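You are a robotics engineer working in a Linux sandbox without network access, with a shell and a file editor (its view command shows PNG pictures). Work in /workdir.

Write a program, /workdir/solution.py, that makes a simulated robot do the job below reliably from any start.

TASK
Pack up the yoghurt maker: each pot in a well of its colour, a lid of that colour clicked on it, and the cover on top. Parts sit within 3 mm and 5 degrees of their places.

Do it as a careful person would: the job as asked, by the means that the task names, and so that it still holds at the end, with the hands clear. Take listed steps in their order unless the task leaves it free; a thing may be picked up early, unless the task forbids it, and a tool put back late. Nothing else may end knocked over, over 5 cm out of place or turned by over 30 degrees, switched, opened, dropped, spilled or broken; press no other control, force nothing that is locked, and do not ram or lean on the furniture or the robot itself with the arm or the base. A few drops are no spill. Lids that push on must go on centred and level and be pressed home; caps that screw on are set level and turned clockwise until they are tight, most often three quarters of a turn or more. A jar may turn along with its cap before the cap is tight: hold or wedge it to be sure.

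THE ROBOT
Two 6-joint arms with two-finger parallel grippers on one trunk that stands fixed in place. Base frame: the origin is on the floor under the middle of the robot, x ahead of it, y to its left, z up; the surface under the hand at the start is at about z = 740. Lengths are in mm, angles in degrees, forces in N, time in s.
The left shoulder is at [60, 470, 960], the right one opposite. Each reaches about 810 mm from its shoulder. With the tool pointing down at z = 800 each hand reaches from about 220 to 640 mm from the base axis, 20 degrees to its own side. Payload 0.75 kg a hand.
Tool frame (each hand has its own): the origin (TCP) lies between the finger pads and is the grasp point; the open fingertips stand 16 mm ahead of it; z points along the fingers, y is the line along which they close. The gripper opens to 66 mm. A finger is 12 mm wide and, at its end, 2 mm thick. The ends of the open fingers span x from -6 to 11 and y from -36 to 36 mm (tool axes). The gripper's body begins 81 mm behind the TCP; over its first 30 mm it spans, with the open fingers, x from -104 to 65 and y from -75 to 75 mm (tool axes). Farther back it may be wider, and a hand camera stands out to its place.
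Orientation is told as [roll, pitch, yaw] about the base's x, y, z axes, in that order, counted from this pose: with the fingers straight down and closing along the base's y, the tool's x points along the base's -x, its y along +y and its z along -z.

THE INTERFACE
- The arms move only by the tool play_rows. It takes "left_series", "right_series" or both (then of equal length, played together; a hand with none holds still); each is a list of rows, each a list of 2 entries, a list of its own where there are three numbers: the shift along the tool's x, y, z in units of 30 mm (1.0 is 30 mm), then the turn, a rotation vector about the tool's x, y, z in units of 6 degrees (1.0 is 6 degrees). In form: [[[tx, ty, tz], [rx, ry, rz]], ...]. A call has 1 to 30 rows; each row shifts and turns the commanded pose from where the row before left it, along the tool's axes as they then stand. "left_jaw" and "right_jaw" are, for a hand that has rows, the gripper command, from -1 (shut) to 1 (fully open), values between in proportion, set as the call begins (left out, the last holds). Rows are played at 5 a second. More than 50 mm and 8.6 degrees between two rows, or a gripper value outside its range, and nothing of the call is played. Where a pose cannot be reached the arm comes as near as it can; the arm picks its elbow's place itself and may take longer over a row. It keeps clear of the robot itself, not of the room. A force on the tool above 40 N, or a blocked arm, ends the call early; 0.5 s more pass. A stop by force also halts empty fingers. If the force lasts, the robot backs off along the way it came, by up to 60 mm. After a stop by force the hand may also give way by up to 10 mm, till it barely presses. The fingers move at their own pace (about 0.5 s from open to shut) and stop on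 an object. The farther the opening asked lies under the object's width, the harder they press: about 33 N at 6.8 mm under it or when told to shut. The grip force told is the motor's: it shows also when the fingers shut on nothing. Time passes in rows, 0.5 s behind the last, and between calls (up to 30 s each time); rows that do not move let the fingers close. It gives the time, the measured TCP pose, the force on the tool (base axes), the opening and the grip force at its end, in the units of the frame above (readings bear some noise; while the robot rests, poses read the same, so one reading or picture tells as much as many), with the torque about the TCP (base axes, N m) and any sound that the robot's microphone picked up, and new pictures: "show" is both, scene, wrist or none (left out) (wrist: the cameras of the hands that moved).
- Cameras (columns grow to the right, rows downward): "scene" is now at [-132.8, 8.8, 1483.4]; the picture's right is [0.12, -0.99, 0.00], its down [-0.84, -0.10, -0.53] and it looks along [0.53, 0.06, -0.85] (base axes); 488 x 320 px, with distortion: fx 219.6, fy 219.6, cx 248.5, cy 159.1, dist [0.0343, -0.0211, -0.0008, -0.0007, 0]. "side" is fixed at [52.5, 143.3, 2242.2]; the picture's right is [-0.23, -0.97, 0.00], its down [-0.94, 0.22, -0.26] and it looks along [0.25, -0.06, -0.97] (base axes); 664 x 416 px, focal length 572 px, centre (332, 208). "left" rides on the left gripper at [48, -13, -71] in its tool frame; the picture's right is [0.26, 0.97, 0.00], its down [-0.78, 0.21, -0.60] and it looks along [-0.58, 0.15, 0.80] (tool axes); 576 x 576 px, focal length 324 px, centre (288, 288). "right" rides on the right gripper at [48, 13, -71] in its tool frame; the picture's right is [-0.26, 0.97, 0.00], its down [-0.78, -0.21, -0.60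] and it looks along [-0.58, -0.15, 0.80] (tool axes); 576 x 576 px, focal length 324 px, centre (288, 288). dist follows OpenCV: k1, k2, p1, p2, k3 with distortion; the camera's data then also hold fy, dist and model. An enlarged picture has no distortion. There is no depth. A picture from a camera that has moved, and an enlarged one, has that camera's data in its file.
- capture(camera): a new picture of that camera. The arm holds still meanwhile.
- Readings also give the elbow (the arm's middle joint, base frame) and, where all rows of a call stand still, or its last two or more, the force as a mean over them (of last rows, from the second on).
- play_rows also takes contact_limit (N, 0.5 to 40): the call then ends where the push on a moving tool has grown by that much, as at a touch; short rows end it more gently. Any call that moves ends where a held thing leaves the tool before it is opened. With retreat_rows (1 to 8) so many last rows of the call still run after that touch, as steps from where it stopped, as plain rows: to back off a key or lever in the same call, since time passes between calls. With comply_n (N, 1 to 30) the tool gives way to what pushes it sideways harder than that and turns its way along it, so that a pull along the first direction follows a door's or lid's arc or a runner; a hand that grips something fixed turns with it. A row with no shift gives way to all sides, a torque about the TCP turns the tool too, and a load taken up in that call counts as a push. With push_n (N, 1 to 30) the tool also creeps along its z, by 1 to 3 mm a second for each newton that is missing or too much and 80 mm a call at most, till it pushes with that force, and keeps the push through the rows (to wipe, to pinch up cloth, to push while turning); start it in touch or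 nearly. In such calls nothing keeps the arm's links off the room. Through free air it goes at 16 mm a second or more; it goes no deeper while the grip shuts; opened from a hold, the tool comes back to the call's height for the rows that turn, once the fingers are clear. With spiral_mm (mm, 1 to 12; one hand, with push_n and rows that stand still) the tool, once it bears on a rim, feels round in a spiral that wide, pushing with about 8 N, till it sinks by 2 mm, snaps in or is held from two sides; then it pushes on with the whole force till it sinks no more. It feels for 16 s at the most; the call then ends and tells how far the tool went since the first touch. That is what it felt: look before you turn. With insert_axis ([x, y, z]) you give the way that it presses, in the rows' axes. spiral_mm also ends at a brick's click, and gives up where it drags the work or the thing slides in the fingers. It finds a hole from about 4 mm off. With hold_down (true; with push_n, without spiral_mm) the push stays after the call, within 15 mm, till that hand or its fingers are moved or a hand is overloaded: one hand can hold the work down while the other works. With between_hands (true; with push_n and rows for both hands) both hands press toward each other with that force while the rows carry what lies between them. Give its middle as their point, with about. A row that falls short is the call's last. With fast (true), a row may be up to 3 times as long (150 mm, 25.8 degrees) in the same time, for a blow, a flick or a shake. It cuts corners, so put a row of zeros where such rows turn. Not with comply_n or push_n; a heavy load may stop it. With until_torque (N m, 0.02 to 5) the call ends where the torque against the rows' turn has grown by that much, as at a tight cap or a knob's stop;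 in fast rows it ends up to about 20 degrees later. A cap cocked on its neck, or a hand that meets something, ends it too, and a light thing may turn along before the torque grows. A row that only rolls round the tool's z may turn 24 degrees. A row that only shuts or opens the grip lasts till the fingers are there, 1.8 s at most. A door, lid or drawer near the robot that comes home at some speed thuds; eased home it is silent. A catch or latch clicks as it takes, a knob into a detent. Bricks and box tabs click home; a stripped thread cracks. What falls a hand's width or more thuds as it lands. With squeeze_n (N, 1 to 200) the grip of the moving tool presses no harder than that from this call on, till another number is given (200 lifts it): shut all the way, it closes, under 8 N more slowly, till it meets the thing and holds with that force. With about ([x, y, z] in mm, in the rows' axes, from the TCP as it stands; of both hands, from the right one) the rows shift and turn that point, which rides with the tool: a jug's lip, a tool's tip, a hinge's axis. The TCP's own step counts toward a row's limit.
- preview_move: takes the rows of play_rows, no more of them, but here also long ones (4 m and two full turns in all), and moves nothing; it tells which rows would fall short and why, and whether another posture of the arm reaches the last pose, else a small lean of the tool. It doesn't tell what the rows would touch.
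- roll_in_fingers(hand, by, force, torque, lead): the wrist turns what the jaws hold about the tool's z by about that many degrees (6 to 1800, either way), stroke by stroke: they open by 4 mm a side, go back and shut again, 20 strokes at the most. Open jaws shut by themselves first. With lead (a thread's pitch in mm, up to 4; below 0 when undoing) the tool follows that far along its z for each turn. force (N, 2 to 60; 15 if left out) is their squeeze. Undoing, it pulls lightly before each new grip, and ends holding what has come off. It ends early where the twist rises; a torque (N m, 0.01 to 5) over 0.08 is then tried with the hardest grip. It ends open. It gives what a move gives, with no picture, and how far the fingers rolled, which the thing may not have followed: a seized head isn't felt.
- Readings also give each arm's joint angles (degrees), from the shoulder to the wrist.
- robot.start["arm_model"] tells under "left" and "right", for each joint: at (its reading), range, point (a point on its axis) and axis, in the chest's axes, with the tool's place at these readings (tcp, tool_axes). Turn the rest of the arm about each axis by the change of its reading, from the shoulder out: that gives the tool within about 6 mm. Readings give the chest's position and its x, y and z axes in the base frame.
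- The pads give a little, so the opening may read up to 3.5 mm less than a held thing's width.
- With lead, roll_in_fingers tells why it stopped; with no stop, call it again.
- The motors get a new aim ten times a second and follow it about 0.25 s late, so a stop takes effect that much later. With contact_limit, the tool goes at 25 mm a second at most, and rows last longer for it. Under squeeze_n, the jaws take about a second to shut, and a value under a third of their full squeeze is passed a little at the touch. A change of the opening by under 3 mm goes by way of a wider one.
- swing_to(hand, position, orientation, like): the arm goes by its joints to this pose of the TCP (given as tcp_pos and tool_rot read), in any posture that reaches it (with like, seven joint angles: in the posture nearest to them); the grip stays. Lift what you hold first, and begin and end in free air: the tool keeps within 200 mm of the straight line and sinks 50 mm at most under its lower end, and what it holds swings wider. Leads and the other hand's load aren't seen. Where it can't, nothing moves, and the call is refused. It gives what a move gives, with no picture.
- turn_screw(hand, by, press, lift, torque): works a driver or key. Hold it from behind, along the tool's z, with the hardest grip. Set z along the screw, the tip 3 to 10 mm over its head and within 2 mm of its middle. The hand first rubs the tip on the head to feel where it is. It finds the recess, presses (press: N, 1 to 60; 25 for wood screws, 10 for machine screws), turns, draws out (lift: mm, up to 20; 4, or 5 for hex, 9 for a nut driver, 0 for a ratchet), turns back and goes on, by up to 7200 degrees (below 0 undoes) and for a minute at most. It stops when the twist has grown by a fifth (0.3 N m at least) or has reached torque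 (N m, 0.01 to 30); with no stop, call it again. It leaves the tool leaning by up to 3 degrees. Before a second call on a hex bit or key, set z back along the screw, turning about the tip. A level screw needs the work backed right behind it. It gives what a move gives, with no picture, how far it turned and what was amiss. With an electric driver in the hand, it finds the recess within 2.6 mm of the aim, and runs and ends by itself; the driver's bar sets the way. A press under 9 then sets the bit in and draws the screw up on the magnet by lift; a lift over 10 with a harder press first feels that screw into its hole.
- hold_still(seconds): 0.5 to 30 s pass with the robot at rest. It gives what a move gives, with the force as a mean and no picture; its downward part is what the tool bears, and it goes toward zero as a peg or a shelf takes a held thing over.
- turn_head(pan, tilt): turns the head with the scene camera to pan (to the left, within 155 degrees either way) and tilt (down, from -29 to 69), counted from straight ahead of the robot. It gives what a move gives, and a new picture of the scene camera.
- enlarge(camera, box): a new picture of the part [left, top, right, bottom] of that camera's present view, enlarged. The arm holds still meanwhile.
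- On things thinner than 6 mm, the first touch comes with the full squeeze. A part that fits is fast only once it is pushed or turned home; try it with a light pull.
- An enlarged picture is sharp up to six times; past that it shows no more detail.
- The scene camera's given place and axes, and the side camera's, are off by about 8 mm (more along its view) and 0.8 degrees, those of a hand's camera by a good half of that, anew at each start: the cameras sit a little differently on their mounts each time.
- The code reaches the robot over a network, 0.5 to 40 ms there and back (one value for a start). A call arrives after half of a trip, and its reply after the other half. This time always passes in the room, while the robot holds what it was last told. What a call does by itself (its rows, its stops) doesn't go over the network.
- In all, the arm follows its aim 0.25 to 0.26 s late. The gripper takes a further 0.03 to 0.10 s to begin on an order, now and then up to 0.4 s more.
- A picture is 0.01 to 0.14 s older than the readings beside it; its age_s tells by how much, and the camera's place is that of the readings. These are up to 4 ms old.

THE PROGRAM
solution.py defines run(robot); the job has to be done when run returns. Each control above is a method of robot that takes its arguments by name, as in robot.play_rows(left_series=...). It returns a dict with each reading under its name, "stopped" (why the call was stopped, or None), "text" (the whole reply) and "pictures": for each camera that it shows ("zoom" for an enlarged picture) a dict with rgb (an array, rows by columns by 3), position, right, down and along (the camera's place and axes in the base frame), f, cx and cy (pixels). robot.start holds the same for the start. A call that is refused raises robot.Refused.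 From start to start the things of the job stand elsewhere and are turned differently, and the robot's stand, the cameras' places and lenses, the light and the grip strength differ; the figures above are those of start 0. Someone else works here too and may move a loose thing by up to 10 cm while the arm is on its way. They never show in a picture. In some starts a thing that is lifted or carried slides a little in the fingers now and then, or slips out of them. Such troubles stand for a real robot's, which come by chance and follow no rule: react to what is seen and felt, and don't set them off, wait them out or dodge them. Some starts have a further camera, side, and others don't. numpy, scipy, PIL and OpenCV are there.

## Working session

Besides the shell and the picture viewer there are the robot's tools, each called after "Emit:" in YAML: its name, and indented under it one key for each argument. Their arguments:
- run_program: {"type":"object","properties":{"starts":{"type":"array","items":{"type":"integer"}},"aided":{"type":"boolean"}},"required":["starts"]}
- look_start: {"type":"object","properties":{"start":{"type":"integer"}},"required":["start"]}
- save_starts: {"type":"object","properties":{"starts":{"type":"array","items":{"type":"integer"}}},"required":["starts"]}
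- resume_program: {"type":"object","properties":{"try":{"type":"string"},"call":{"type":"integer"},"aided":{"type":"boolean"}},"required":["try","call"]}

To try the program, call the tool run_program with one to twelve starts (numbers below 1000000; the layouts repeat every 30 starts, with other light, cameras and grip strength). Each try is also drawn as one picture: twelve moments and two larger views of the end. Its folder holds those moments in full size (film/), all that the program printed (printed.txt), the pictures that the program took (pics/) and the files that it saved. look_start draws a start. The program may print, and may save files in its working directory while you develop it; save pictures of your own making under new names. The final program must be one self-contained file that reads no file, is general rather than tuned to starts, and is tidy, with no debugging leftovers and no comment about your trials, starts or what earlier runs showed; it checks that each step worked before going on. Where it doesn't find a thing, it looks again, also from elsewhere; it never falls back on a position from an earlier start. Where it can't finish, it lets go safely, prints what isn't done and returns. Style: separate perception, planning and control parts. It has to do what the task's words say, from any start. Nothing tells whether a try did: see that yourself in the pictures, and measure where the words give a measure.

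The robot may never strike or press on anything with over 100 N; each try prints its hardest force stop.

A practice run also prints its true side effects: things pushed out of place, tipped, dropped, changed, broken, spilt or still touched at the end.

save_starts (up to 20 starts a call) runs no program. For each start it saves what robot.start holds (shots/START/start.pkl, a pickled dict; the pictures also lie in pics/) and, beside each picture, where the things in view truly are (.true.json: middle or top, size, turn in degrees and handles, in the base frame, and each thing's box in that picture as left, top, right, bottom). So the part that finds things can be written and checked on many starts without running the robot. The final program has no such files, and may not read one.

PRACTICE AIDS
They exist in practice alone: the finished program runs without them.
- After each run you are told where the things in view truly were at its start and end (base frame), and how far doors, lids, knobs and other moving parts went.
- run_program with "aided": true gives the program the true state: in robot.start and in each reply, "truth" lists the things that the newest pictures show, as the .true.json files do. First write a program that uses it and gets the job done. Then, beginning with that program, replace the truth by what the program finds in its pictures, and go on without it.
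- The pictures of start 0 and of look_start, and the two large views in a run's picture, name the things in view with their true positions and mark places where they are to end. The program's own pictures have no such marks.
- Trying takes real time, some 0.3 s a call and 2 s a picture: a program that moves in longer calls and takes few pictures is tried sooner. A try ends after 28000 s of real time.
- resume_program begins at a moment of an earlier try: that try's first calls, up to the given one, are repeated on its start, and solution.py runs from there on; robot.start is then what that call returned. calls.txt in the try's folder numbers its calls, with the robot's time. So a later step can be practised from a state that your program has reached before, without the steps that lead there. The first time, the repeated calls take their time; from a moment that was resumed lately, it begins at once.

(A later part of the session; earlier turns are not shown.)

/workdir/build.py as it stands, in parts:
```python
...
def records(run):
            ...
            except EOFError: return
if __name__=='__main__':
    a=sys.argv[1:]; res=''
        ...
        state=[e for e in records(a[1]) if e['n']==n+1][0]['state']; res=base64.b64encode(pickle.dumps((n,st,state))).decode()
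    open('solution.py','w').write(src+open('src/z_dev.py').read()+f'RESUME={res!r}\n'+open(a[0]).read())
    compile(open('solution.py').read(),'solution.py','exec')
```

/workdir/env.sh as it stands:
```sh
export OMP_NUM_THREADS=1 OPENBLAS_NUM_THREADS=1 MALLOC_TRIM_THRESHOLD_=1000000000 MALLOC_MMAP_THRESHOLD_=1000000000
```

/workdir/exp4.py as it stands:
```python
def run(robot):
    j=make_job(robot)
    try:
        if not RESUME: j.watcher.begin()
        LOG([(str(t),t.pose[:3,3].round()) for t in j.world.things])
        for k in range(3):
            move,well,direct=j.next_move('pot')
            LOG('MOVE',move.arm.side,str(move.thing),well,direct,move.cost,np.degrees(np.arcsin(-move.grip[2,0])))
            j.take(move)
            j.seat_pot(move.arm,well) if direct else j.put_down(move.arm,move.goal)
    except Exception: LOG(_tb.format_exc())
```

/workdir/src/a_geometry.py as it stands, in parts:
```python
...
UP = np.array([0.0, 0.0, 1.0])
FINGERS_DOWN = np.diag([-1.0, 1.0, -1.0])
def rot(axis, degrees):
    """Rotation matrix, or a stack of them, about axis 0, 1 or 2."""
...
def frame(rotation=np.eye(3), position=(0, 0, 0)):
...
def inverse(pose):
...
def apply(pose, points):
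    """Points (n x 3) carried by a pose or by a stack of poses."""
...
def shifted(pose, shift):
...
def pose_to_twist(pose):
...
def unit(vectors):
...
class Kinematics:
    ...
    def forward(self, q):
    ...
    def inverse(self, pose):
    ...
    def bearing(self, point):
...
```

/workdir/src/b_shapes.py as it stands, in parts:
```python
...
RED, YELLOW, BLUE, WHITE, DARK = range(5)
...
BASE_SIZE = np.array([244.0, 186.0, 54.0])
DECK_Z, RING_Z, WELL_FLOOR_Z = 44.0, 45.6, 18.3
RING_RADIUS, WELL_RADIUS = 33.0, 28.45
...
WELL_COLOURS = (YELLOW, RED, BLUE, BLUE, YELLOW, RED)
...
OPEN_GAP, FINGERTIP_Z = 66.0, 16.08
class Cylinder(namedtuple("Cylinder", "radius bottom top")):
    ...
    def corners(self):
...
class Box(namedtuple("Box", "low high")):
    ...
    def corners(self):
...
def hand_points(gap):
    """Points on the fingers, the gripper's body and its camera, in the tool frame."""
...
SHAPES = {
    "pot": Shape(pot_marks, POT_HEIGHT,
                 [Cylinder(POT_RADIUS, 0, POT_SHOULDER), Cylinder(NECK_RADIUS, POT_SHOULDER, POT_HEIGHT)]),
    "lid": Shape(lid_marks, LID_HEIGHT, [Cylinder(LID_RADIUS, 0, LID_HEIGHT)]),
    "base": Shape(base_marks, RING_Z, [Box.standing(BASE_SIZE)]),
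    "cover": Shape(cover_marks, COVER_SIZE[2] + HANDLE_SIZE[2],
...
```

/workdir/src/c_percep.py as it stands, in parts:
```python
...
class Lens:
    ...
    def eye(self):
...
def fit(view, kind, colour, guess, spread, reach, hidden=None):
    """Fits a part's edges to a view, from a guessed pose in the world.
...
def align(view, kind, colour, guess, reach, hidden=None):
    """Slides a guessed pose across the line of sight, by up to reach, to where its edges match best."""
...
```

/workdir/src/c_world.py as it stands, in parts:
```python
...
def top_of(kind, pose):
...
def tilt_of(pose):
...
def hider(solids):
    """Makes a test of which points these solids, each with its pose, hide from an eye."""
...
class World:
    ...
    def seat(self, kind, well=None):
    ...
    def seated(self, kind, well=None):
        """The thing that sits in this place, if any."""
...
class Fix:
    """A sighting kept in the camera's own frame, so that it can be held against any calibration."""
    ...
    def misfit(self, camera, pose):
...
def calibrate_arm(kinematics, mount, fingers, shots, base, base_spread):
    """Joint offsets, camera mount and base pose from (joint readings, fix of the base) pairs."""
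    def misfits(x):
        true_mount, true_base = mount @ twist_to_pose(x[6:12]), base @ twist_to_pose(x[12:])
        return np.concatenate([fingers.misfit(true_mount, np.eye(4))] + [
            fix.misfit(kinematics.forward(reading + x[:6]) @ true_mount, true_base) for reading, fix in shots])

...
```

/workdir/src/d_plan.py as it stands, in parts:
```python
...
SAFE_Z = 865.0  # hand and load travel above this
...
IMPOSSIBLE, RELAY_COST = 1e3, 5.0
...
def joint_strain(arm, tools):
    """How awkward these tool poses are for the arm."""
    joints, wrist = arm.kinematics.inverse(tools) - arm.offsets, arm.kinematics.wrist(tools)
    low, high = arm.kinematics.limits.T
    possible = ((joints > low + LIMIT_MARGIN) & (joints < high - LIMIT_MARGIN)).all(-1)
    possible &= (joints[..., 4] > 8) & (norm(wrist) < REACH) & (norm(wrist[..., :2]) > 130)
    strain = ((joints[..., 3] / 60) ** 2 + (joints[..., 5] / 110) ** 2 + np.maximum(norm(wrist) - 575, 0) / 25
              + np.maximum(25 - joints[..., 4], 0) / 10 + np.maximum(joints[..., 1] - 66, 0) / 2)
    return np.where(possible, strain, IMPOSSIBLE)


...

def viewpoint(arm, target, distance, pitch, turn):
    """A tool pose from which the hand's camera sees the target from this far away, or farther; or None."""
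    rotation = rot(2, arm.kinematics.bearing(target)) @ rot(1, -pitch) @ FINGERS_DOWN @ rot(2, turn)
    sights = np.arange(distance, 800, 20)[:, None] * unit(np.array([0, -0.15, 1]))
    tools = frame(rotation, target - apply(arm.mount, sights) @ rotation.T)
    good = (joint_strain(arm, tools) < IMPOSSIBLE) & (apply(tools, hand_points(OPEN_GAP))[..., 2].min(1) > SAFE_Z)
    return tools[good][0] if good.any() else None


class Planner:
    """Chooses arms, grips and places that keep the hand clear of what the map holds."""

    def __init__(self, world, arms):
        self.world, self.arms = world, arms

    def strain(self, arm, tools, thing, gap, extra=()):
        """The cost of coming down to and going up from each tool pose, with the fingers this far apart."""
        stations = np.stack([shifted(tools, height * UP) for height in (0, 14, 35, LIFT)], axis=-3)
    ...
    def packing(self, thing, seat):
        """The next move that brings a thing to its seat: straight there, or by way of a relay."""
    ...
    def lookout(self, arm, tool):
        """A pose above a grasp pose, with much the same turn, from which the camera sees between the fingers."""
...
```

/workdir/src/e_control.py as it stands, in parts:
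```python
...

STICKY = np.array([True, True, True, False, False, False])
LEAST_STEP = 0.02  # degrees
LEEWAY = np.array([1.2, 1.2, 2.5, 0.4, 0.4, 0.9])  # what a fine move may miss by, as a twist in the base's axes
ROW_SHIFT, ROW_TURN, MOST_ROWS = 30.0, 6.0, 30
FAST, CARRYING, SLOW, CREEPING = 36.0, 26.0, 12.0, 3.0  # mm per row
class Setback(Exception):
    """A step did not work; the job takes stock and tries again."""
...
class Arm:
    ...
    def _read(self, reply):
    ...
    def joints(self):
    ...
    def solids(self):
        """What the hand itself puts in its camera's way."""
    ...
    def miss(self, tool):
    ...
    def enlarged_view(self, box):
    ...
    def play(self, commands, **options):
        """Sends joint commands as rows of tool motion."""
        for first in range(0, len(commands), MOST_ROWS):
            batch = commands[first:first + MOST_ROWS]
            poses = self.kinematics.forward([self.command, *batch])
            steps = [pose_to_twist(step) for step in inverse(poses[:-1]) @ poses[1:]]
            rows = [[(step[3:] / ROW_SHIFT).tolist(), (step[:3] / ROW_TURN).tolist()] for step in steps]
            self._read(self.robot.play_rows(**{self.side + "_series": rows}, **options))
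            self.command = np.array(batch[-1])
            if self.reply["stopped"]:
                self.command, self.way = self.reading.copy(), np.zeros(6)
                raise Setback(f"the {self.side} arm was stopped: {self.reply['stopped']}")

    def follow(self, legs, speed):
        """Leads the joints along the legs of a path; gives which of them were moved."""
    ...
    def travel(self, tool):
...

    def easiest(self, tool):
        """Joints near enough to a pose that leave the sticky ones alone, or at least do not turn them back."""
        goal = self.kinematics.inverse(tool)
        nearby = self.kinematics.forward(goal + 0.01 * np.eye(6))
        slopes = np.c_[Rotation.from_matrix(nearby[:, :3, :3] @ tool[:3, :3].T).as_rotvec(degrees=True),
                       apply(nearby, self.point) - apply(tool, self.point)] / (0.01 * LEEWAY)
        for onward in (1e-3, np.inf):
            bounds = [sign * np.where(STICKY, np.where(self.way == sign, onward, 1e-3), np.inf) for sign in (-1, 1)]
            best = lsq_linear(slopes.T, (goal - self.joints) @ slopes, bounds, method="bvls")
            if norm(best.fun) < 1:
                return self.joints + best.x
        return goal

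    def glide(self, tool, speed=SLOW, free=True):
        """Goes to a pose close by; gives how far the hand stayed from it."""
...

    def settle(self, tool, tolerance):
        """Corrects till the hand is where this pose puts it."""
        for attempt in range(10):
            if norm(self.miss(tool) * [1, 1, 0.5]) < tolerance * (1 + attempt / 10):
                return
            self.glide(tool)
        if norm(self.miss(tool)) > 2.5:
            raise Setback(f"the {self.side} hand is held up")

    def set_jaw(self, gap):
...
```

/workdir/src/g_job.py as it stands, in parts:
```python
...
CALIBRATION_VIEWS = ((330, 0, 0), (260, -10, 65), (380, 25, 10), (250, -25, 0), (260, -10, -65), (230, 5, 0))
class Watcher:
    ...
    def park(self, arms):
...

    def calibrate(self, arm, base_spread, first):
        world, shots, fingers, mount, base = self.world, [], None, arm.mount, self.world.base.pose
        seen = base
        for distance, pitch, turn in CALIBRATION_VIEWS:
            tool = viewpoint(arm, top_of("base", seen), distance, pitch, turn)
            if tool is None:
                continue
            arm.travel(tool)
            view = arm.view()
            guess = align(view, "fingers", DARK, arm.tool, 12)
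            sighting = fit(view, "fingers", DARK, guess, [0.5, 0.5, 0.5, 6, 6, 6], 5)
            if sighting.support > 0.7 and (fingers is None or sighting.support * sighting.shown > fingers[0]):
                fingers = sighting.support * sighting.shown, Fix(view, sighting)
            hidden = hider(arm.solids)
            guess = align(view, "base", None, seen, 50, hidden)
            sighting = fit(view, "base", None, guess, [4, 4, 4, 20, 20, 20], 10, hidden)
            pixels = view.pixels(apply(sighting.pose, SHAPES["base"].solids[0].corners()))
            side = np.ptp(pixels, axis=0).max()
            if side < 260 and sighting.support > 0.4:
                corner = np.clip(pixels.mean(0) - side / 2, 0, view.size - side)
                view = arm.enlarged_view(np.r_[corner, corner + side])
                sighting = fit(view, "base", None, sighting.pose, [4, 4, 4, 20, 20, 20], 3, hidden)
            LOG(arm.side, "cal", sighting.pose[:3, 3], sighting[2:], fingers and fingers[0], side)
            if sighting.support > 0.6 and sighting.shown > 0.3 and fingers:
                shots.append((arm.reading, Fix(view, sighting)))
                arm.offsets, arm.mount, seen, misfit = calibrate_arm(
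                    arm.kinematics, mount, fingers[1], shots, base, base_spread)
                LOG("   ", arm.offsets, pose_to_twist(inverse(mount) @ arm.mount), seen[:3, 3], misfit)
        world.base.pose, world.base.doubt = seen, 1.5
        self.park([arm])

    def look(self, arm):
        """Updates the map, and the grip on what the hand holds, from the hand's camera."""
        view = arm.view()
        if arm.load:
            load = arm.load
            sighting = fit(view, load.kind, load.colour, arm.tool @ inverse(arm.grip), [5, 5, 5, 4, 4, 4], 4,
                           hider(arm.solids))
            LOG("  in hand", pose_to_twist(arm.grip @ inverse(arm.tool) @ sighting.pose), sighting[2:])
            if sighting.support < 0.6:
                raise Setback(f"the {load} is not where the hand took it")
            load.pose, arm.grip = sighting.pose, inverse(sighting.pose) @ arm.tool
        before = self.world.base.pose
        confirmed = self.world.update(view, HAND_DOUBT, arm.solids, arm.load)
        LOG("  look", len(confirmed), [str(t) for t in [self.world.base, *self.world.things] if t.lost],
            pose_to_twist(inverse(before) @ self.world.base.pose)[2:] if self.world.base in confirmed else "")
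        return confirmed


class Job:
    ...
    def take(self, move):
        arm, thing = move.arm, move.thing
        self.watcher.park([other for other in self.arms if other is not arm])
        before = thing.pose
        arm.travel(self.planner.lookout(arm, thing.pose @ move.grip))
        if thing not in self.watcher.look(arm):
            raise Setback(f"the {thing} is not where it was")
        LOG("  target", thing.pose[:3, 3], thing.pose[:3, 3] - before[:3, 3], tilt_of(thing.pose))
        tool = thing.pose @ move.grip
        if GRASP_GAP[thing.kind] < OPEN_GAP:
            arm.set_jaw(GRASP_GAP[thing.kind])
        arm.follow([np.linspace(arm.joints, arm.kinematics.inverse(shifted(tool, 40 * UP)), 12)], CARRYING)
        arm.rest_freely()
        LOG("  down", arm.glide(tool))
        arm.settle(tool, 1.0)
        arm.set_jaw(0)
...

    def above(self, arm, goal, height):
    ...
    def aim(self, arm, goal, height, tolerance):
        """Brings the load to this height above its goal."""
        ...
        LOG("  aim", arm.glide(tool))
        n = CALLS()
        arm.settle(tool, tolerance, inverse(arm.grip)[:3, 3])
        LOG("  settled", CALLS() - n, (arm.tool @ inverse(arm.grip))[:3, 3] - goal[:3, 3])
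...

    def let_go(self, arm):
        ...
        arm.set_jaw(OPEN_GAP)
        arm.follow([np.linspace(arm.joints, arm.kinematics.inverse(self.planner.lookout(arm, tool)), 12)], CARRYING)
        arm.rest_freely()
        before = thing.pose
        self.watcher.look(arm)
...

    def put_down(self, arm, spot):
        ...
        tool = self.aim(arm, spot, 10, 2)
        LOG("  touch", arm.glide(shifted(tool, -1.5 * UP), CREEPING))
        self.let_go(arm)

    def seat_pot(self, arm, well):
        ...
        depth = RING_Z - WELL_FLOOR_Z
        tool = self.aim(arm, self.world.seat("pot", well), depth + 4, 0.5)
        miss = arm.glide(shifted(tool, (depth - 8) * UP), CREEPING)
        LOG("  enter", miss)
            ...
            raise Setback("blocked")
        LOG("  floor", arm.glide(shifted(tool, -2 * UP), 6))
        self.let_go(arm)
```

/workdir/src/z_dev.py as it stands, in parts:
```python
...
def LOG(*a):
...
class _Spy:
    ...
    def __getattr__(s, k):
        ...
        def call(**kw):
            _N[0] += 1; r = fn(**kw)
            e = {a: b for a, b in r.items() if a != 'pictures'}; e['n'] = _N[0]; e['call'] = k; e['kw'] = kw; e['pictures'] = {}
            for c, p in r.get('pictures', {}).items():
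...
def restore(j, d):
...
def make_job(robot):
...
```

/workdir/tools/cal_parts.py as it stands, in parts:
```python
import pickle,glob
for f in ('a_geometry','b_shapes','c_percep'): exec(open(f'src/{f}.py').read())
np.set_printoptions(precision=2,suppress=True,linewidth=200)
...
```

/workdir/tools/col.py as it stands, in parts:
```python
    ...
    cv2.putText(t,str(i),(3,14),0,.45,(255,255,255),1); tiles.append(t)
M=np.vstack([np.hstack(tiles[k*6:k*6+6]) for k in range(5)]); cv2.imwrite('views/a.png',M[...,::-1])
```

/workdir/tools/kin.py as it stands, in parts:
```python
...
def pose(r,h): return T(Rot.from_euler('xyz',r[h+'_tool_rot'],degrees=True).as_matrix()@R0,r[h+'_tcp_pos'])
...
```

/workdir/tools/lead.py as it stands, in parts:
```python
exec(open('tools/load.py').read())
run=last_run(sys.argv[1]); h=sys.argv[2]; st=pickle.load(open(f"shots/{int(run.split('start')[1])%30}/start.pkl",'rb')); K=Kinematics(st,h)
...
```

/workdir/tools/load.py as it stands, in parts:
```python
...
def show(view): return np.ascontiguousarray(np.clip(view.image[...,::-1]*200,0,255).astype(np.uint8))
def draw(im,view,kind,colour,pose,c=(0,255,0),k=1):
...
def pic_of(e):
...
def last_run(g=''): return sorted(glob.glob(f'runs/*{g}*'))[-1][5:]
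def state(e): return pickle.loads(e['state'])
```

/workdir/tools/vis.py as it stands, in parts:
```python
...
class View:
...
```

```bash
cd /workdir && ./L 011_start1; ./L 011_start40
```

```text
 12 left 300 travel [ 2.   0.3 -0.5] glide [-0.1 -0.6  0.7] 0 creep [-0.6 -1.3  0.1] [-0.3 -0.3 -0.4] [0, 4, 1] tilt 0.82 up [ 0.2  0.2 -1.1]
 32 left 420 travel [0.  1.2 1.4] glide [1.2 0.  0.7] 4 creep [0.  0.3 1.3] [ 0.   0.6 -0.1] [4, 5, 2] tilt 1.24 up [-0.2 -0.8 -0.4]
 45 left 520 travel [-0.3  0.   0.3] glide [ 0.5 -0.4  2.2] 2 creep [0.  0.4 1.1] [ 0.4  0.1 -2. ] [2, 2, 2] tilt 0.82 up [-0.5 -0.8 -2.7]
 60 left 600 travel [-1.2 -1.7  0.9] glide [0.7 0.3 2.6] 2 creep [-0.2  0.6 -0.4] [-0.2  0.5 -0.1] [3, 1, 4] tilt 1.22 up [-0.6  1.4 -1.8]
 78 left 660 travel [1.2 1.3 4.6] glide [-1.2  0.2  0.2] 4 creep [0.6 0.3 3.5] [ 0.3  0.8 -0.3] [5, 2, 2] tilt 1.09 up [-2.8 -1.6 -3.4]
 91 left 730 travel [-0.3 -0.2  1.9] glide [ 0.3 -1.   1.8] 2 creep [ 1.1 -0.6  5.2] [-0.5  1.1 -1.5] [2, 2, 2] tilt 0.25 up [-1.   0.  -0.4]
110 right 300 travel [-0.7 -5.5 -0.5] glide [-0.7  1.   0.2] 5 creep [ 0.2 -0.2 -1. ] [-0.5 -0.2 -0.1] [3, 3, 2] tilt 0.89 up [-0.6 -0.5 -0.3]
125 right 420 travel [-1.8  1.  -0.1] glide [ 0.9 -1.4  0.3] 1 creep [ 0.3 -0.1  0.7] [1.2 0.5 0.3] [4, 2, 3] tilt 0.10 up [ 0.1 -0.7  0.6]
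137 right 520 travel [ 0.3 -1.2  0.7] glide [ 0.6 -1.1  2. ] 2 creep [0.7 0.4 0.7] [1.3 0.3 0.1] [2, 2, 1] tilt 1.00 up [-0.8  0.1 -1.1]
149 right 600 travel [-1.  -0.9  3.9] glide [0.6 0.4 0.8] 4 creep [-2.1 -1.5 -2.2] [-0.9 -1.  -0.8] [0, 1, 2] tilt 0.22 up [-0.2 -0.1  0.6]
163 right 660 travel [-2.4 -0.8 -2. ] glide [2.3 0.5 2.7] 3 creep [1.1 0.6 3.6] [-0.  -0.1 -2.7] [2, 3, 1] tilt 1.12 up [-0.  -0.5  0.6]
185 right 730 travel [-1.5  1.   1.1] glide [ 1.2 -1.5  2.3] 6 creep [0.5 0.9 3.1] [-0.1 -0.8 -1.1] [6, 4, 1] tilt 1.25 up [ 0.3 -2.1 -3. ]
 14 left 300 travel [3.1 0.4 3.7] glide [ 0.1 -2.3 -0.7] 2 creep [-0.7  1.6 -3. ] [0.5 0.2 1.4] [2, 0, 3] tilt 0.14 up [-0.1  1.7 -0.9]
 33 left 420 travel [-0.1 -1.4  0.4] glide [-0.4  0.6  1.5] 4 creep [1.  0.2 0.7] [-0.4  0.2 -0.3] [4, 2, 4] tilt 1.12 up [ 0.4  0.1 -0.9]
 44 left 520 travel [-0.1  0.2 -1.4] glide [1.4 0.8 3.2] 1 creep [-0.6 -0.1 -1.6] [ 0.3 -0.6  1.6] [2, 2, 1] tilt 0.50 up [ 0.1  0.  -1.8]
 59 left 600 travel [-3.7 -1.2  3.4] glide [3.5 2.  1.1] 4 creep [ 0.2 -0.3  2.3] [0.3 0.3 3. ] [5, 0, 1] tilt 0.96 up [0.2 0.  0.3]
 78 left 660 travel [-1.9  1.4  2.4] glide [ 0.8 -2.2 -2.4] 4 creep [1.1 0.9 4.7] [1.7 2.3 2. ] [2, 4, 4] tilt 0.40 up [ 0.1 -0.5  1.2]
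 91 left 730 travel [-3.2 -2.2  1.5] glide [ 2.7  1.9 -2.1] 1 creep [ 1.3 -0.9  7.5] [-0.5  1.  -5.1] [2, 3, 2] tilt 0.21 up [ 0.   0.5 -1.6]
105 right 300 travel [ 3.4 -1.9 -1.2] glide [-1.1  2.1 -0.1] 2 creep [0.6 0.9 0.2] [-0.   0.7 -0. ] [3, 2, 1] tilt 0.57 up [-0.9 -0.4 -1. ]
118 right 420 travel [-1.5 -0.5  0.5] glide [2.1 0.6 0.3] 1 creep [ 0.1 -0.3 -0.1] [-0.7  0.6  0.1] [0, 3, 4] tilt 0.32 up [-0.3  1.1 -0.6]
134 right 520 travel [-1.4  0.1  2.9] glide [0.6 0.5 0.4] 5 creep [-0.1  0.5 -0.2] [ 0.4 -0.2  0.9] [2, 2, 2] tilt 0.20 up [-1.  -0.1 -2.3]
159 right 600 travel [-1.6 -0.2  3.1] glide [ 1.2 -0.5 -0.2] 5 creep [-1.2 -1.4 -0.1] [-0.2  1.2  3. ] [2, 4, 9] tilt 0.80 up [-0.9 -1.6 -3.4]
176 right 660 travel [ 0.1 -1.   1.8] glide [-0.8  1.5  0.1] 5 creep [2.1 0.7 5. ] [0.3 1.  0.9] [3, 3, 1] tilt 0.64 up [-0.2  0.3 -2.5]
192 right 730 travel [-0.2  0.5  0.5] glide [ 0.4 -1.9  3. ] 4 creep [ 0.4  1.  -0.5] [-1.1  0.3 -3. ] [3, 3, 1] tilt 1.43 up [0.6 0.  1.2]
```

```bash
cd /workdir && . ./env.sh && python - <<'EOF'
import re
def sub(f,a,b):
    s=open(f).read(); assert s.count(a)==1,(f,a,s.count(a)); open(f,'w').write(s.replace(a,b))
open('tools/ed.py','w').write('''def sub(f,a,b):
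    f='src/'+f+'.py'; s=open(f).read(); assert s.count(a)==1,(f,a,s.count(a)); open(f,'w').write(s.replace(a,b))
def between(f,a,z,b):
    f='src/'+f+'.py'; s=open(f).read(); assert s.count(a)==1,(f,a,s.count(a)); i=s.index(a); k=s.index(z,i+1) if z else len(s); open(f,'w').write(s[:i]+b+s[k:])
''')
exec(open('tools/ed.py').read())
sub('e_control','STICKY = np.array([True, True, True, False, False, False])\n','')
sub('e_control','[1.2, 1.2, 2.5, 0.4, 0.4, 0.9]','[1.2, 1.2, 2.5, 0.4, 0.4, 1.5]')
between('e_control','        for onward in (1e-3','            best =','''        for sticky, onward in (([0, 1, 2], 1e-3), ([0, 1, 2], np.inf), ([1, 2], np.inf), ([1], np.inf)):
            bounds = np.full((2, 6), np.inf) * [[-1], [1]]
            bounds[:, sticky] = [sign * np.where(self.way[sticky] == sign, onward, 1e-3) for sign in (-1, 1)]
''')
sub('e_control','[1, 1, 0.5]','[1, 1, 0.3]')
sub('e_control','> 2.5:\n            raise Setback(f"the {self.side} hand is held','> 4:\n            raise Setback(f"the {self.side} hand is held')
between('d_plan','def viewpoint','class Planner','''def viewpoint(arm, target, distance, pitch, turn):
    """A tool pose from which the hand's camera sees the target, leaning out or standing back as the arm needs."""
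    for extra in range(0, 70, 10):
        rotation = rot(2, arm.kinematics.bearing(target)) @ rot(1, -pitch - extra) @ FINGERS_DOWN @ rot(2, turn)
        sights = np.arange(distance, 800, 20)[:, None] * unit(np.array([0, -0.15, 1]))
        tools = frame(rotation, target - apply(arm.mount, sights) @ rotation.T)
        good = (joint_strain(arm, tools) < IMPOSSIBLE) & (apply(tools, hand_points(OPEN_GAP))[..., 2].min(1) > SAFE_Z)
        if good.any():
            return tools[good][0]
    return None


''')
sub('c_world','np.concatenate([fingers.misfit(true_mount, np.eye(4))] + [','np.concatenate([fix.misfit(true_mount, np.eye(4)) for fix in fingers] + [')
between('g_job','    def calibrate(self','    def look(','''    def calibrate(self, arm, base_spread, first):
        world, shots, fingers, mount, base = self.world, [], [], arm.mount, self.world.base.pose
        seen = base
        for distance, pitch, turn in CALIBRATION_VIEWS:
            tool = viewpoint(arm, top_of("base", seen), distance, pitch, turn)
            if tool is None:
                continue
            arm.travel(tool)
            view = arm.view()
            guess = align(view, "fingers", DARK, arm.tool, 12)
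            sighting = fit(view, "fingers", DARK, guess, [0.5, 0.5, 0.5, 6, 6, 6], 5)
            if sighting.support > 0.7:
                fingers.append((sighting.support * sighting.shown, Fix(view, sighting)))
                fingers = [max(fingers, key=lambda found: found[0])]
            hidden = hider(arm.solids)
            guess = align(view, "base", None, seen, 50, hidden)
            sighting = fit(view, "base", None, guess, [4, 4, 4, 20, 20, 20], 10, hidden)
            pixels = view.pixels(apply(sighting.pose, SHAPES["base"].solids[0].corners()))
            side = np.ptp(pixels, axis=0).max()
            if side < 300 and sighting.support > 0.4:
                corner = np.clip(pixels.mean(0) - side / 2, 0, view.size - side)
                view = arm.enlarged_view(np.r_[corner, corner + side])
                sighting = fit(view, "base", None, sighting.pose, [4, 4, 4, 20, 20, 20], 3, hidden)
            LOG(arm.side, "cal", sighting.pose[:3, 3], sighting[2:], fingers and fingers[0][0], side, arm.reading.round())
            if sighting.support > 0.6 and sighting.shown > 0.3:
                shots.append((arm.reading, Fix(view, sighting)))
                arm.offsets, arm.mount, seen, misfit = calibrate_arm(
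                    arm.kinematics, mount, [fix for _, fix in fingers], shots, base, base_spread)
                LOG("   ", arm.offsets, pose_to_twist(inverse(mount) @ arm.mount), seen[:3, 3], misfit)
        world.base.pose, world.base.doubt = seen, 1.5
        self.park([arm])

''')
sub('g_job','''        arm.follow([np.linspace(arm.joints, arm.kinematics.inverse(shifted(tool, 40 * UP)), 12)], CARRYING)
        arm.rest_freely()
''','''        arm.glide(shifted(tool, 40 * UP), CARRYING)
''')
sub('g_job','''        arm.follow([np.linspace(arm.joints, arm.kinematics.inverse(self.planner.lookout(arm, tool)), 12)], CARRYING)
        arm.rest_freely()
''','''        arm.glide(self.planner.lookout(arm, tool), CARRYING)
''')
sub('g_job',', tolerance, inverse(arm.grip)[:3, 3])',', tolerance)')
sub('g_job','-1.5 * UP), CREEPING)','-1.5 * UP), CREEPING, free=False)')
sub('g_job','(depth - 8) * UP), CREEPING)','(depth - 8) * UP), CREEPING, free=False)')
sub('g_job','-2 * UP), 6)','-2 * UP), 6, free=False)')
sub('g_job','depth + 4, 0.5)','depth + 5, 0.7)')
EOF
python build.py exp4.py
```

```text
(no output)
```

Emit:
run_program:
  starts: [1]

```text
start 1: the program ran to its end; ended at 206 s after 105 calls; force stops 0; side effects: none; picture: runs/012_start1/film.png
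truly, at the start (base frame, mm): yoghurt maker base middle [469.0, 330.0, 767.0], turned -90.0 degrees; yoghurt pot middle [538.0, -20.0, 782.0], turned 39.0 degrees; yoghurt pot middle [330.0, 280.0, 774.0], turned 82.0 degrees; yoghurt pot middle [449.0, 132.0, 782.0], turned -90.0 degrees; yoghurt pot middle [633.0, 189.0, 774.0], turned 161.0 degrees; yoghurt pot middle [606.0, 101.0, 780.0], turned 146.0 degrees; yoghurt pot middle [600.0, -122.0, 778.0], turned 40.0 degrees; clear cover middle [497.0, 620.0, 790.0], turned -90.0 degrees; pot lid middle [434.0, 881.0, 748.0], turned 114.0 degrees; pot lid middle [626.0, 322.0, 748.0], turned 14.0 degrees; pot lid middle [316.0, 619.0, 756.0], turned -63.0 degrees; pot lid middle [415.0, 41.0, 756.0], turned 177.0 degrees; pot lid middle [348.0, -167.0, 748.0], turned 159.0 degrees; pot lid middle [323.0, 533.0, 756.0], turned -90.0 degrees; parts board middle [449.0, 40.0, 744.0], turned -90.0 degrees; yoghurt maker leaflet middle [786.0, 323.0, 873.0], turned -92.0 degrees
truly, at the end (base frame, mm): yoghurt maker base middle [469.0, 330.0, 767.0], turned -90.0 degrees; yoghurt pot middle [509.0, 329.0, 796.0], turned 37.0 degrees; yoghurt pot middle [508.0, 260.0, 796.0], turned 72.0 degrees; yoghurt pot middle [507.0, 400.0, 796.0], turned -87.0 degrees; yoghurt pot middle [633.0, 189.0, 774.0], turned 161.0 degrees; yoghurt pot middle [606.0, 101.0, 780.0], turned 146.0 degrees; yoghurt pot middle [600.0, -122.0, 778.0], turned 40.0 degrees; clear cover middle [497.0, 620.0, 790.0], turned -90.0 degrees; pot lid middle [434.0, 881.0, 748.0], turned 114.0 degrees; pot lid middle [626.0, 322.0, 748.0], turned 14.0 degrees; pot lid middle [316.0, 619.0, 756.0], turned -63.0 degrees; pot lid middle [415.0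, 41.0, 756.0], turned 177.0 degrees; pot lid middle [348.0, -167.0, 748.0], turned 159.0 degrees; pot lid middle [323.0, 533.0, 756.0], turned -90.0 degrees; parts board middle [449.0, 620.0, 744.0], turned -90.0 degrees; yoghurt maker leaflet middle [786.0, 323.0, 873.0], turned -92.0 degrees
```

```bash
cd /workdir && ./L 012
```

```text
 12 left cal [465.41 320.67 740.39] (0.86 0.86) 0.96 293.70 [ 24.  -6. 107.   0.  79.   5.]
 12     [-0.09  0.25  0.29  0.41 -0.82  1.78] [ 0.08 -0.08  0.11  2.09  4.23 -0.11] [470.55 322.41 740.14] 0.13
 14 left cal [469.9  326.31 739.13] (0.83 0.77) 0.96 404.54 [ 13.  21.  84.  -1.  86. -74.]
 14     [-0.03  0.03  0.52  0.7  -0.55  2.77] [-0.27  0.03  0.09  1.86  3.76 -0.1 ] [468.31 323.92 740.11] 0.52
 19 left cal [471.52 332.65 738.39] (0.14 0.86) 0.96 143.96 [-168.  -32.  127.   -6.  119.  159.]
 22 left cal [467.97 324.07 738.68] (0.74 0.94) 0.97 358.45 [ 22.  35.  62.   0. 108.  -1.]
 22     [ 0.01 -0.25  0.8   0.49 -0.6   3.18] [-0.17 -0.1   0.05  2.1   3.77 -0.11] [467.49 325.62 740.11] 0.70
 24 left cal [467.6  326.82 739.4 ] (0.85 0.92) 0.97 400.62 [28. 28. 72.  1. 90. 70.]
 24     [ 0.05 -0.32  0.89  0.41 -0.72  3.43] [-0.07 -0.16  0.07  2.22  3.94 -0.13] [467.74 326.11 740.09] 0.78
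 26 left cal [466.75 327.55 740.55] (0.78 0.86) 0.97 490.24 [ 22.   4. 114.  -1.  57.  -0.]
 26     [ 0.11 -0.1   0.48  0.31 -0.37  3.76] [-0.05 -0.26  0.03  2.32  3.9   0.14] [467.81 326.47 740.31] 1.13
 30 right cal [476.49 338.77 759.87] (1.00 0.73) 0.87 165.72 [70. 28. 38. -3. 94.  7.]
 30     [-0.5  -0.35 -0.32  0.84  2.35  0.17] [ 0.3   0.29 -0.28  0.84 -3.43  9.27] [466.75 325.18 740.28] 0.39
 33 right cal [467.38 328.54 742.56] (0.99 0.67) 0.87 214.05 [ 79.  48.  32. -12.  61.  83.]
 33     [-0.43 -0.24 -0.39  1.    2.55  0.22] [-0.09  0.1  -0.29  1.15 -3.92  9.34] [466.76 325.22 740.23] 0.68
 36 right cal [467.3  325.53 740.5 ] (1.00 0.68) 0.87 216.03 [71. 39. 41. -4. 73. 18.]
 36     [-0.42 -0.25 -0.27  0.96  2.46  0.33] [-0.11  0.18 -0.28  1.05 -3.93  9.28] [466.82 325.36 740.17] 0.72
 39 right cal [467.45 326.38 740.46] (1.00 0.70) 0.90 228.12 [67. 42. 39. -3. 72.  4.]
 39     [-0.42 -0.05 -0.51  0.9   2.49  0.4 ] [-0.09  0.28 -0.33  0.88 -3.97  9.29] [467.26 326.16 740.07] 0.86
 42 right cal [466.63 327.88 740.16] (0.99 0.68) 0.90 183.77 [ 49.  40.  37.   6.  71. -80.]
 42     [-0.44  0.28 -1.05  0.86  2.65  0.4 ] [-0.03  0.34 -0.33  0.79 -3.84  9.19] [467.76 327.14 740.01] 0.83
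 45 right cal [468.58 327.71 739.74] (1.00 0.69) 0.92 229.34 [67. 43. 39. -2. 72.  3.]
 45     [-0.43  0.31 -1.1   0.86  2.68  0.41] [-0.02  0.34 -0.32  0.79 -3.82  9.11] [467.77 327.15 739.97] 0.83
 46 [('cover', array([488., 613., 748.])), ('blue lid', array([312., 612., 748.])), ('blue lid', array([413.,  38., 748.])), ('yellow pot', array([327., 279., 739.])), ('red lid', array([ 347., -172.,
 46 MOVE left yellow pot 0 True 0.80 -0.00
 48   look 4 [] [ 0.74 -1.49 -0.8  -0.3 ]
 48   target [328.05 278.45 737.8 ] [ 0.76 -0.5  -1.6 ] 0.01
 50   down [-0.46 -0.6   1.12]
 51   gap 53.00 [-0.28 -0.32  1.12]
 54   in hand [ 0.45 -3.99  0.01  4.24  0.63  2.26] (0.96 0.60)
 54   look 1 [] [-0.09  2.47 -0.05 -0.15]
 55   aim [ 0.01  0.82 -0.14]
 58   settled 3 [-0.77 -0.32 31.51]
 59   enter [3.41 1.01 1.72]
 60   floor [4.75 0.65 5.74]
 65   look 4 [] [-0.06  0.12  0.19  0.39]
 65   left [507.17 256.75 759.85] [-3.93 -0.55 -2.65] 0.02
 65 MOVE left red pot 1 True 4.85 30.00
 67   look 2 [] 
 67   target [536.09 -22.67 746.51] [-2.4   0.54 -1.1 ] 0.04
 69   down [ 2.19 -1.13  2.92]
 71   gap 52.80 [-0.9   0.43 -1.66]
 74   in hand [-0.36  0.49 -0.   -1.58  0.65  0.46] (0.94 0.88)
 74   look 1 [] [ 0.18 -1.55  0.28  1.66]
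 75   aim [ 1.32 -0.1  -1.28]
 80   settled 5 [ 0.08  0.45 31.7 ]
 81   enter [ 0.23  1.15 -0.57]
 82   floor [ 1.49 -0.06  3.17]
 87   look 6 [] [-0.03  0.41  0.2  -0.05]
 87   left [507.77 327.52 760.66] [-0.11 -0.59 -0.37] 0.03
 87 MOVE left blue pot 2 True 0.87 -0.00
 89   look 3 [] 
 89   target [446.84 129.25 745.83] [-0.85 -0.89 -1.59] 0.01
 91   down [-1.06  0.99 -0.02]
 93   gap 52.90 [-0.14  0.38 -0.82]
 96   in hand [-0.54 -0.18  0.01 -0.03  0.24  0.62] (0.96 0.75)
 96   look 1 [] [-0.06  1.05  0.6   0.1 ]
 97   aim [1.04 0.96 0.77]
 98   settled 1 [ 0.61 -0.33 32.09]
 99   enter [-0.25  0.46  0.63]
100   floor [-0.17  0.71  3.79]
105   look 5 [] [-0.04  0.17 -0.    0.12]
105   left [506.31 397.18 759.95] [-0.26 -0.19 -0.85] 0.01
```

```bash
cd /workdir && . ./env.sh && cat > tools/v.py <<'EOF'
"""v.py glob n1 n2 ...: pictures of these calls with the map (state after) drawn in"""
exec(open('tools/load.py').read())
def restored(run,e):
    s=state(e); st=pickle.load(open(f"shots/{int(run.split('start')[1].split('_')[0])%30}/start.pkl",'rb'))
    class R: start=st
    j=Job(R); ns={}; exec(open('src/z_dev.py').read(),globals()); restore(j,e['state']); return j
def scene(run,R,n,after=1):
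    j=restored(run,R[n+after] if n+after in R else R[n]); e=R[n]; c=list(e['pictures'])[0]
    arm=j.arms[(c if c!='zoom' else e['kw']['camera'])=='right']
    if e['call']=='play_rows': arm._read(e)
    return j,arm,View(pic_of(e),arm.tool@arm.mount)
if __name__=='__main__' and sys.argv[0].endswith('v.py'):
    run=last_run(sys.argv[1]); R={e['n']:e for e in records(run)}; ims=[]
    for n in map(int,sys.argv[2:]):
        j,arm,v=scene(run,R,n); im=show(v)
        for t in [j.world.base,*j.world.things]:
            if apply(inverse(v.pose),t.pose[:3,3])[2]>30: draw(im,v,t.kind,t.colour,t.pose,(0,0,255) if t.lost else (0,255,0))
        cv2.putText(im,str(n),(5,20),0,.7,(255,255,0),2); ims.append(im)
    while len(ims)%3 and len(ims)>3: ims.append(ims[0]*0)
    cv2.imwrite('views/a.png',np.vstack([np.hstack(ims[i:i+3]) for i in range(0,len(ims),3)]))
EOF
python tools/v.py 012 54 74 96; cat shots/1/pics/*scene.true.json | head -c 900
```

```text
{"time_s": 0.0, "things": [{"name": "yoghurt maker base", "centre": [469.0, 330.0, 767.0], "size": [244.0, 186.0, 54.0], "yaw": -90.0, "tilt": 0, "foot_top_z": [740.0, 794.0], "box": [201, 85, 275, 140]}, {"name": "yoghurt pot", "centre": [538.0, -20.0, 782.0], "size": [54.0, 54.0, 69.0], "yaw": 39.0, "tilt": 0, "foot_top_z": [748.0, 817.0], "box": [319, 111, 338, 132]}, {"name": "yoghurt pot", "centre": [330.0, 280.0, 774.0], "size": [54.0, 54.0, 69.0], "yaw": 82.0, "tilt": 0, "foot_top_z": [740.0, 809.0], "box": [229, 129, 244, 150]}, {"name": "yoghurt pot", "centre": [449.0, 132.0, 782.0], "size": [54.0, 54.0, 69.0], "yaw": -90.0, "tilt": 0, "foot_top_z": [748.0, 817.0], "box": [276, 116, 292, 137]}, {"name": "yoghurt pot", "centre": [633.0, 189.0, 774.0], "size": [54.0, 54.0, 69.0], "yaw": 161.0, "tilt": 0, "foot_top_z": [740.0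, 809.0], "box": [277, 83, 291, 103]}, {"name": "yoghurt 
```

View /workdir/views/a.png

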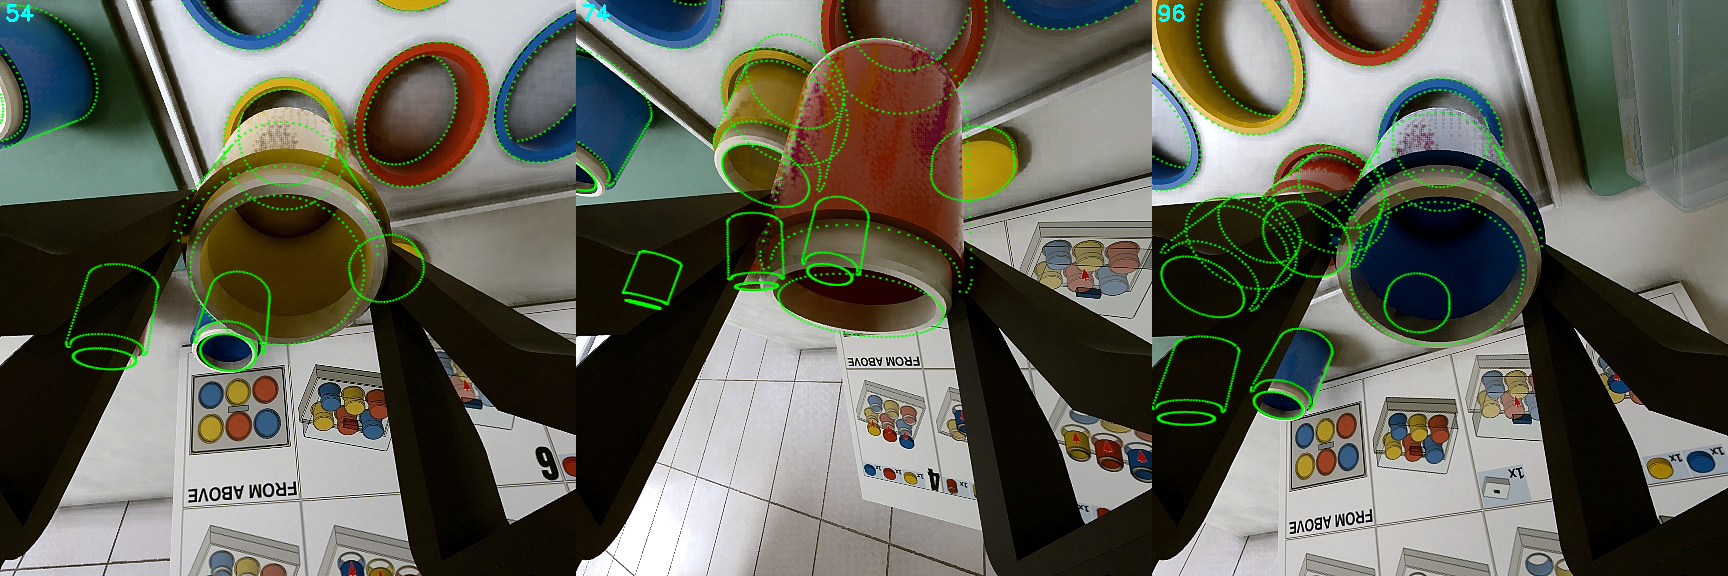

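```bash
cd /workdir && . ./env.sh && cat > /tmp/a.py <<'EOF'
exec(open('tools/v.py').read())
run=last_run('012'); R={e['n']:e for e in records(run)}; ims=[]
for n in (54,96):
    j,arm,v=scene(run,R,n,0)
    im=cv2.resize(np.clip(show(v)*1.5,0,255).astype(np.uint8),None,fx=3,fy=3,interpolation=cv2.INTER_CUBIC)
    draw(im,v,'pot',arm.load.colour,arm.tool@inverse(arm.grip),k=3)
    ims.append(im[90*3:370*3,160*3:420*3])
cv2.imwrite('views/a.png',np.hstack(ims))
EOF
python /tmp/a.py
```

```text
(no output)
```

View /workdir/views/a.png

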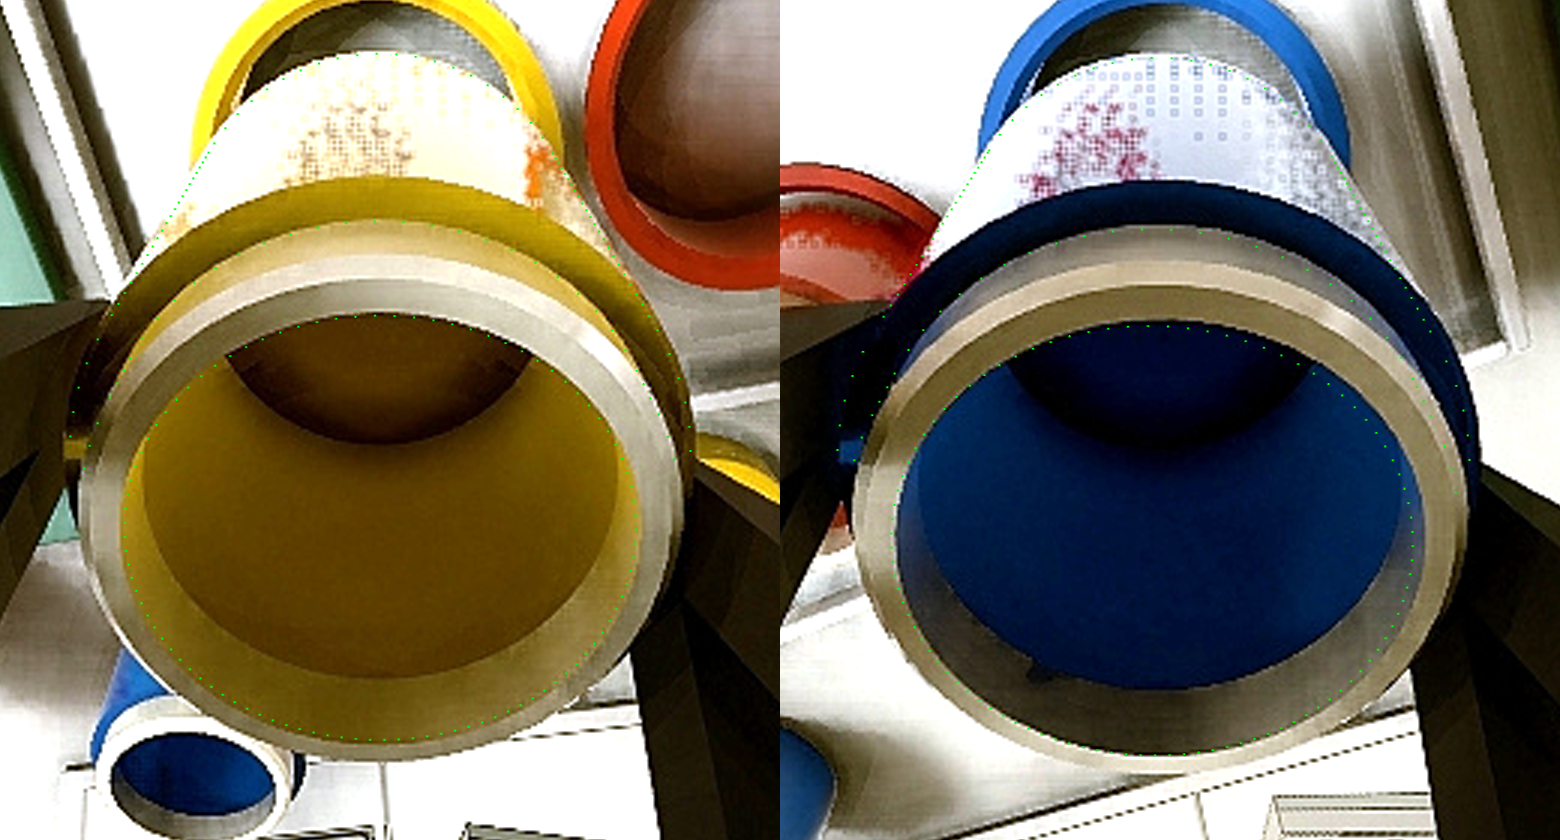

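```bash
cd /workdir && . ./env.sh && python - <<'EOF'
exec(open('tools/ed.py').read())
sub('b_shapes','44.0, 45.6, 18.3','44.0, 45.6, 21.5')
sub('d_plan',"    possible &= (joints[..., 4] > 8)","    possible &= (abs(joints[..., 0]) < 110) & (joints[..., 4] > 8)")
sub('e_control','LEAST_STEP = 0.02','STIFFNESS = np.array([43.0, 265, 227, 78, 37, 10.4])  # N m per radian\nLEAST_STEP = 0.02')
between('e_control','        nearby = self.kinematics.forward(goal','        for sticky','''        slopes = self.slopes(goal) / LEEWAY
''')
sub('e_control','    def easiest(','''    def slopes(self, joints):
        """The twist of the hand's point, in the base's axes, for a degree of each joint."""
        tool, nearby = self.kinematics.forward(joints), self.kinematics.forward(joints + 0.01 * np.eye(6))
        return 100 * np.c_[Rotation.from_matrix(nearby[:, :3, :3] @ tool[:3, :3].T).as_rotvec(degrees=True),
                           apply(nearby, self.point) - apply(tool, self.point)]

    def bend_for(self, force):
        """How far the commands must lead the joints for the hand's point to press down with this force."""
        return np.degrees(np.degrees(-force * self.slopes(self.joints)[:, 5] / 1000) / STIFFNESS)

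    def easiest(''')
EOF
cat > exp7.py <<'EOF'
def run(robot):
    j=make_job(robot); w=j.world
    try:
        j.watcher.look(j.arms[0])
        for well in (0,2):
            pot=w.seated('pot',well); seat=shifted(frame(w.base.pose[:3,:3],pot.pose[:3,3]),0*UP); seat[2,3]=w.seat('lid',well)[2,3]
            move=min((j.planner.packing(t,seat) for t in w.things if t.kind=='lid' and t.colour==WELL_COLOURS[well]),key=lambda m:m.cost)
            LOG('MOVE',move.arm.side,str(move.thing),well,move.goal is seat,move.cost,np.degrees(np.arcsin(-move.grip[2,0])))
            arm=move.arm; j.take(move); j.above(arm,seat,45); j.watcher.look(arm)
            LOG('pot',pot.pose[:3,3]-seat[:3,3]); seat[:2,3]=pot.pose[:2,3]
            tool=j.aim(arm,seat,14,.6)
            def say(t): LOG(t,arm.miss(tool),arm.gap,np.array(arm.reply[arm.side+'_wrist_force']),tilt_of(arm.tool@inverse(arm.grip)),{k:v for k,v in arm.reply.items() if 'sound' in k or 'micro' in k},[l for l in arm.reply['text'].split('\n') if 'sound' in l or 'hear' in l])
            for h in (10,7,4,1): arm.glide(shifted(tool,h*UP),CREEPING,free=False); say(h)
            j.watcher.look(arm); c=arm.command
            for F in (3,6,9,12,15,18,22,26,30):
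                arm.play([c+arm.bend_for(F)]*2); say('F%d'%F)
            LOG(arm.reply['text']); arm.play([c]*2); say('back'); j.watcher.look(arm)
            j.let_go(arm)
    except Exception: LOG(_tb.format_exc())
EOF
python build.py exp7.py 012_start1 104
```

```text
(no output)
```

Emit:
resume_program:
  try: "012_start1"
  call: 104

```text
start 1: the program ran to its end; ended at 296 s after 65 calls; force stops 0; side effects: none; picture: runs/013_start1/film.png
truly, at the start (base frame, mm): yoghurt maker base middle [469.0, 330.0, 767.0], turned -90.0 degrees; yoghurt pot middle [538.0, -20.0, 782.0], turned 39.0 degrees; yoghurt pot middle [330.0, 280.0, 774.0], turned 82.0 degrees; yoghurt pot middle [449.0, 132.0, 782.0], turned -90.0 degrees; yoghurt pot middle [633.0, 189.0, 774.0], turned 161.0 degrees; yoghurt pot middle [606.0, 101.0, 780.0], turned 146.0 degrees; yoghurt pot middle [600.0, -122.0, 778.0], turned 40.0 degrees; clear cover middle [497.0, 620.0, 790.0], turned -90.0 degrees; pot lid middle [434.0, 881.0, 748.0], turned 114.0 degrees; pot lid middle [626.0, 322.0, 748.0], turned 14.0 degrees; pot lid middle [316.0, 619.0, 756.0], turned -63.0 degrees; pot lid middle [415.0, 41.0, 756.0], turned 177.0 degrees; pot lid middle [348.0, -167.0, 748.0], turned 159.0 degrees; pot lid middle [323.0, 533.0, 756.0], turned -90.0 degrees; parts board middle [449.0, 40.0, 744.0], turned -90.0 degrees; yoghurt maker leaflet middle [786.0, 323.0, 873.0], turned -92.0 degrees
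truly, at the end (base frame, mm): yoghurt maker base middle [469.0, 330.0, 767.0], turned -90.0 degrees; yoghurt pot middle [509.0, 329.0, 796.0], turned 37.0 degrees; yoghurt pot middle [507.0, 260.0, 796.0], turned 72.0 degrees; yoghurt pot middle [507.0, 400.0, 796.0], turned -87.0 degrees; yoghurt pot middle [633.0, 189.0, 774.0], turned 161.0 degrees; yoghurt pot middle [606.0, 101.0, 780.0], turned 146.0 degrees; yoghurt pot middle [600.0, -122.0, 778.0], turned 40.0 degrees; clear cover middle [497.0, 620.0, 790.0], turned -90.0 degrees; pot lid middle [434.0, 881.0, 748.0], turned 114.0 degrees; pot lid middle [507.0, 260.0, 830.0], turned 4.0 degrees; pot lid middle [316.0, 619.0, 756.0], turned -63.0 degrees; pot lid middle [507.0, 400.0, 830.0], turned -143.0 degrees; pot lid middle [348.0, -167.0, 748.0], turned 159.0 degrees; pot lid middle [323.0, 533.0, 756.0], turned -90.0 degrees; parts board middle [449.0, 620.0, 744.0], turned -90.0 degrees; yoghurt maker leaflet middle [786.0, 323.0, 873.0], turned -92.0 degrees
```

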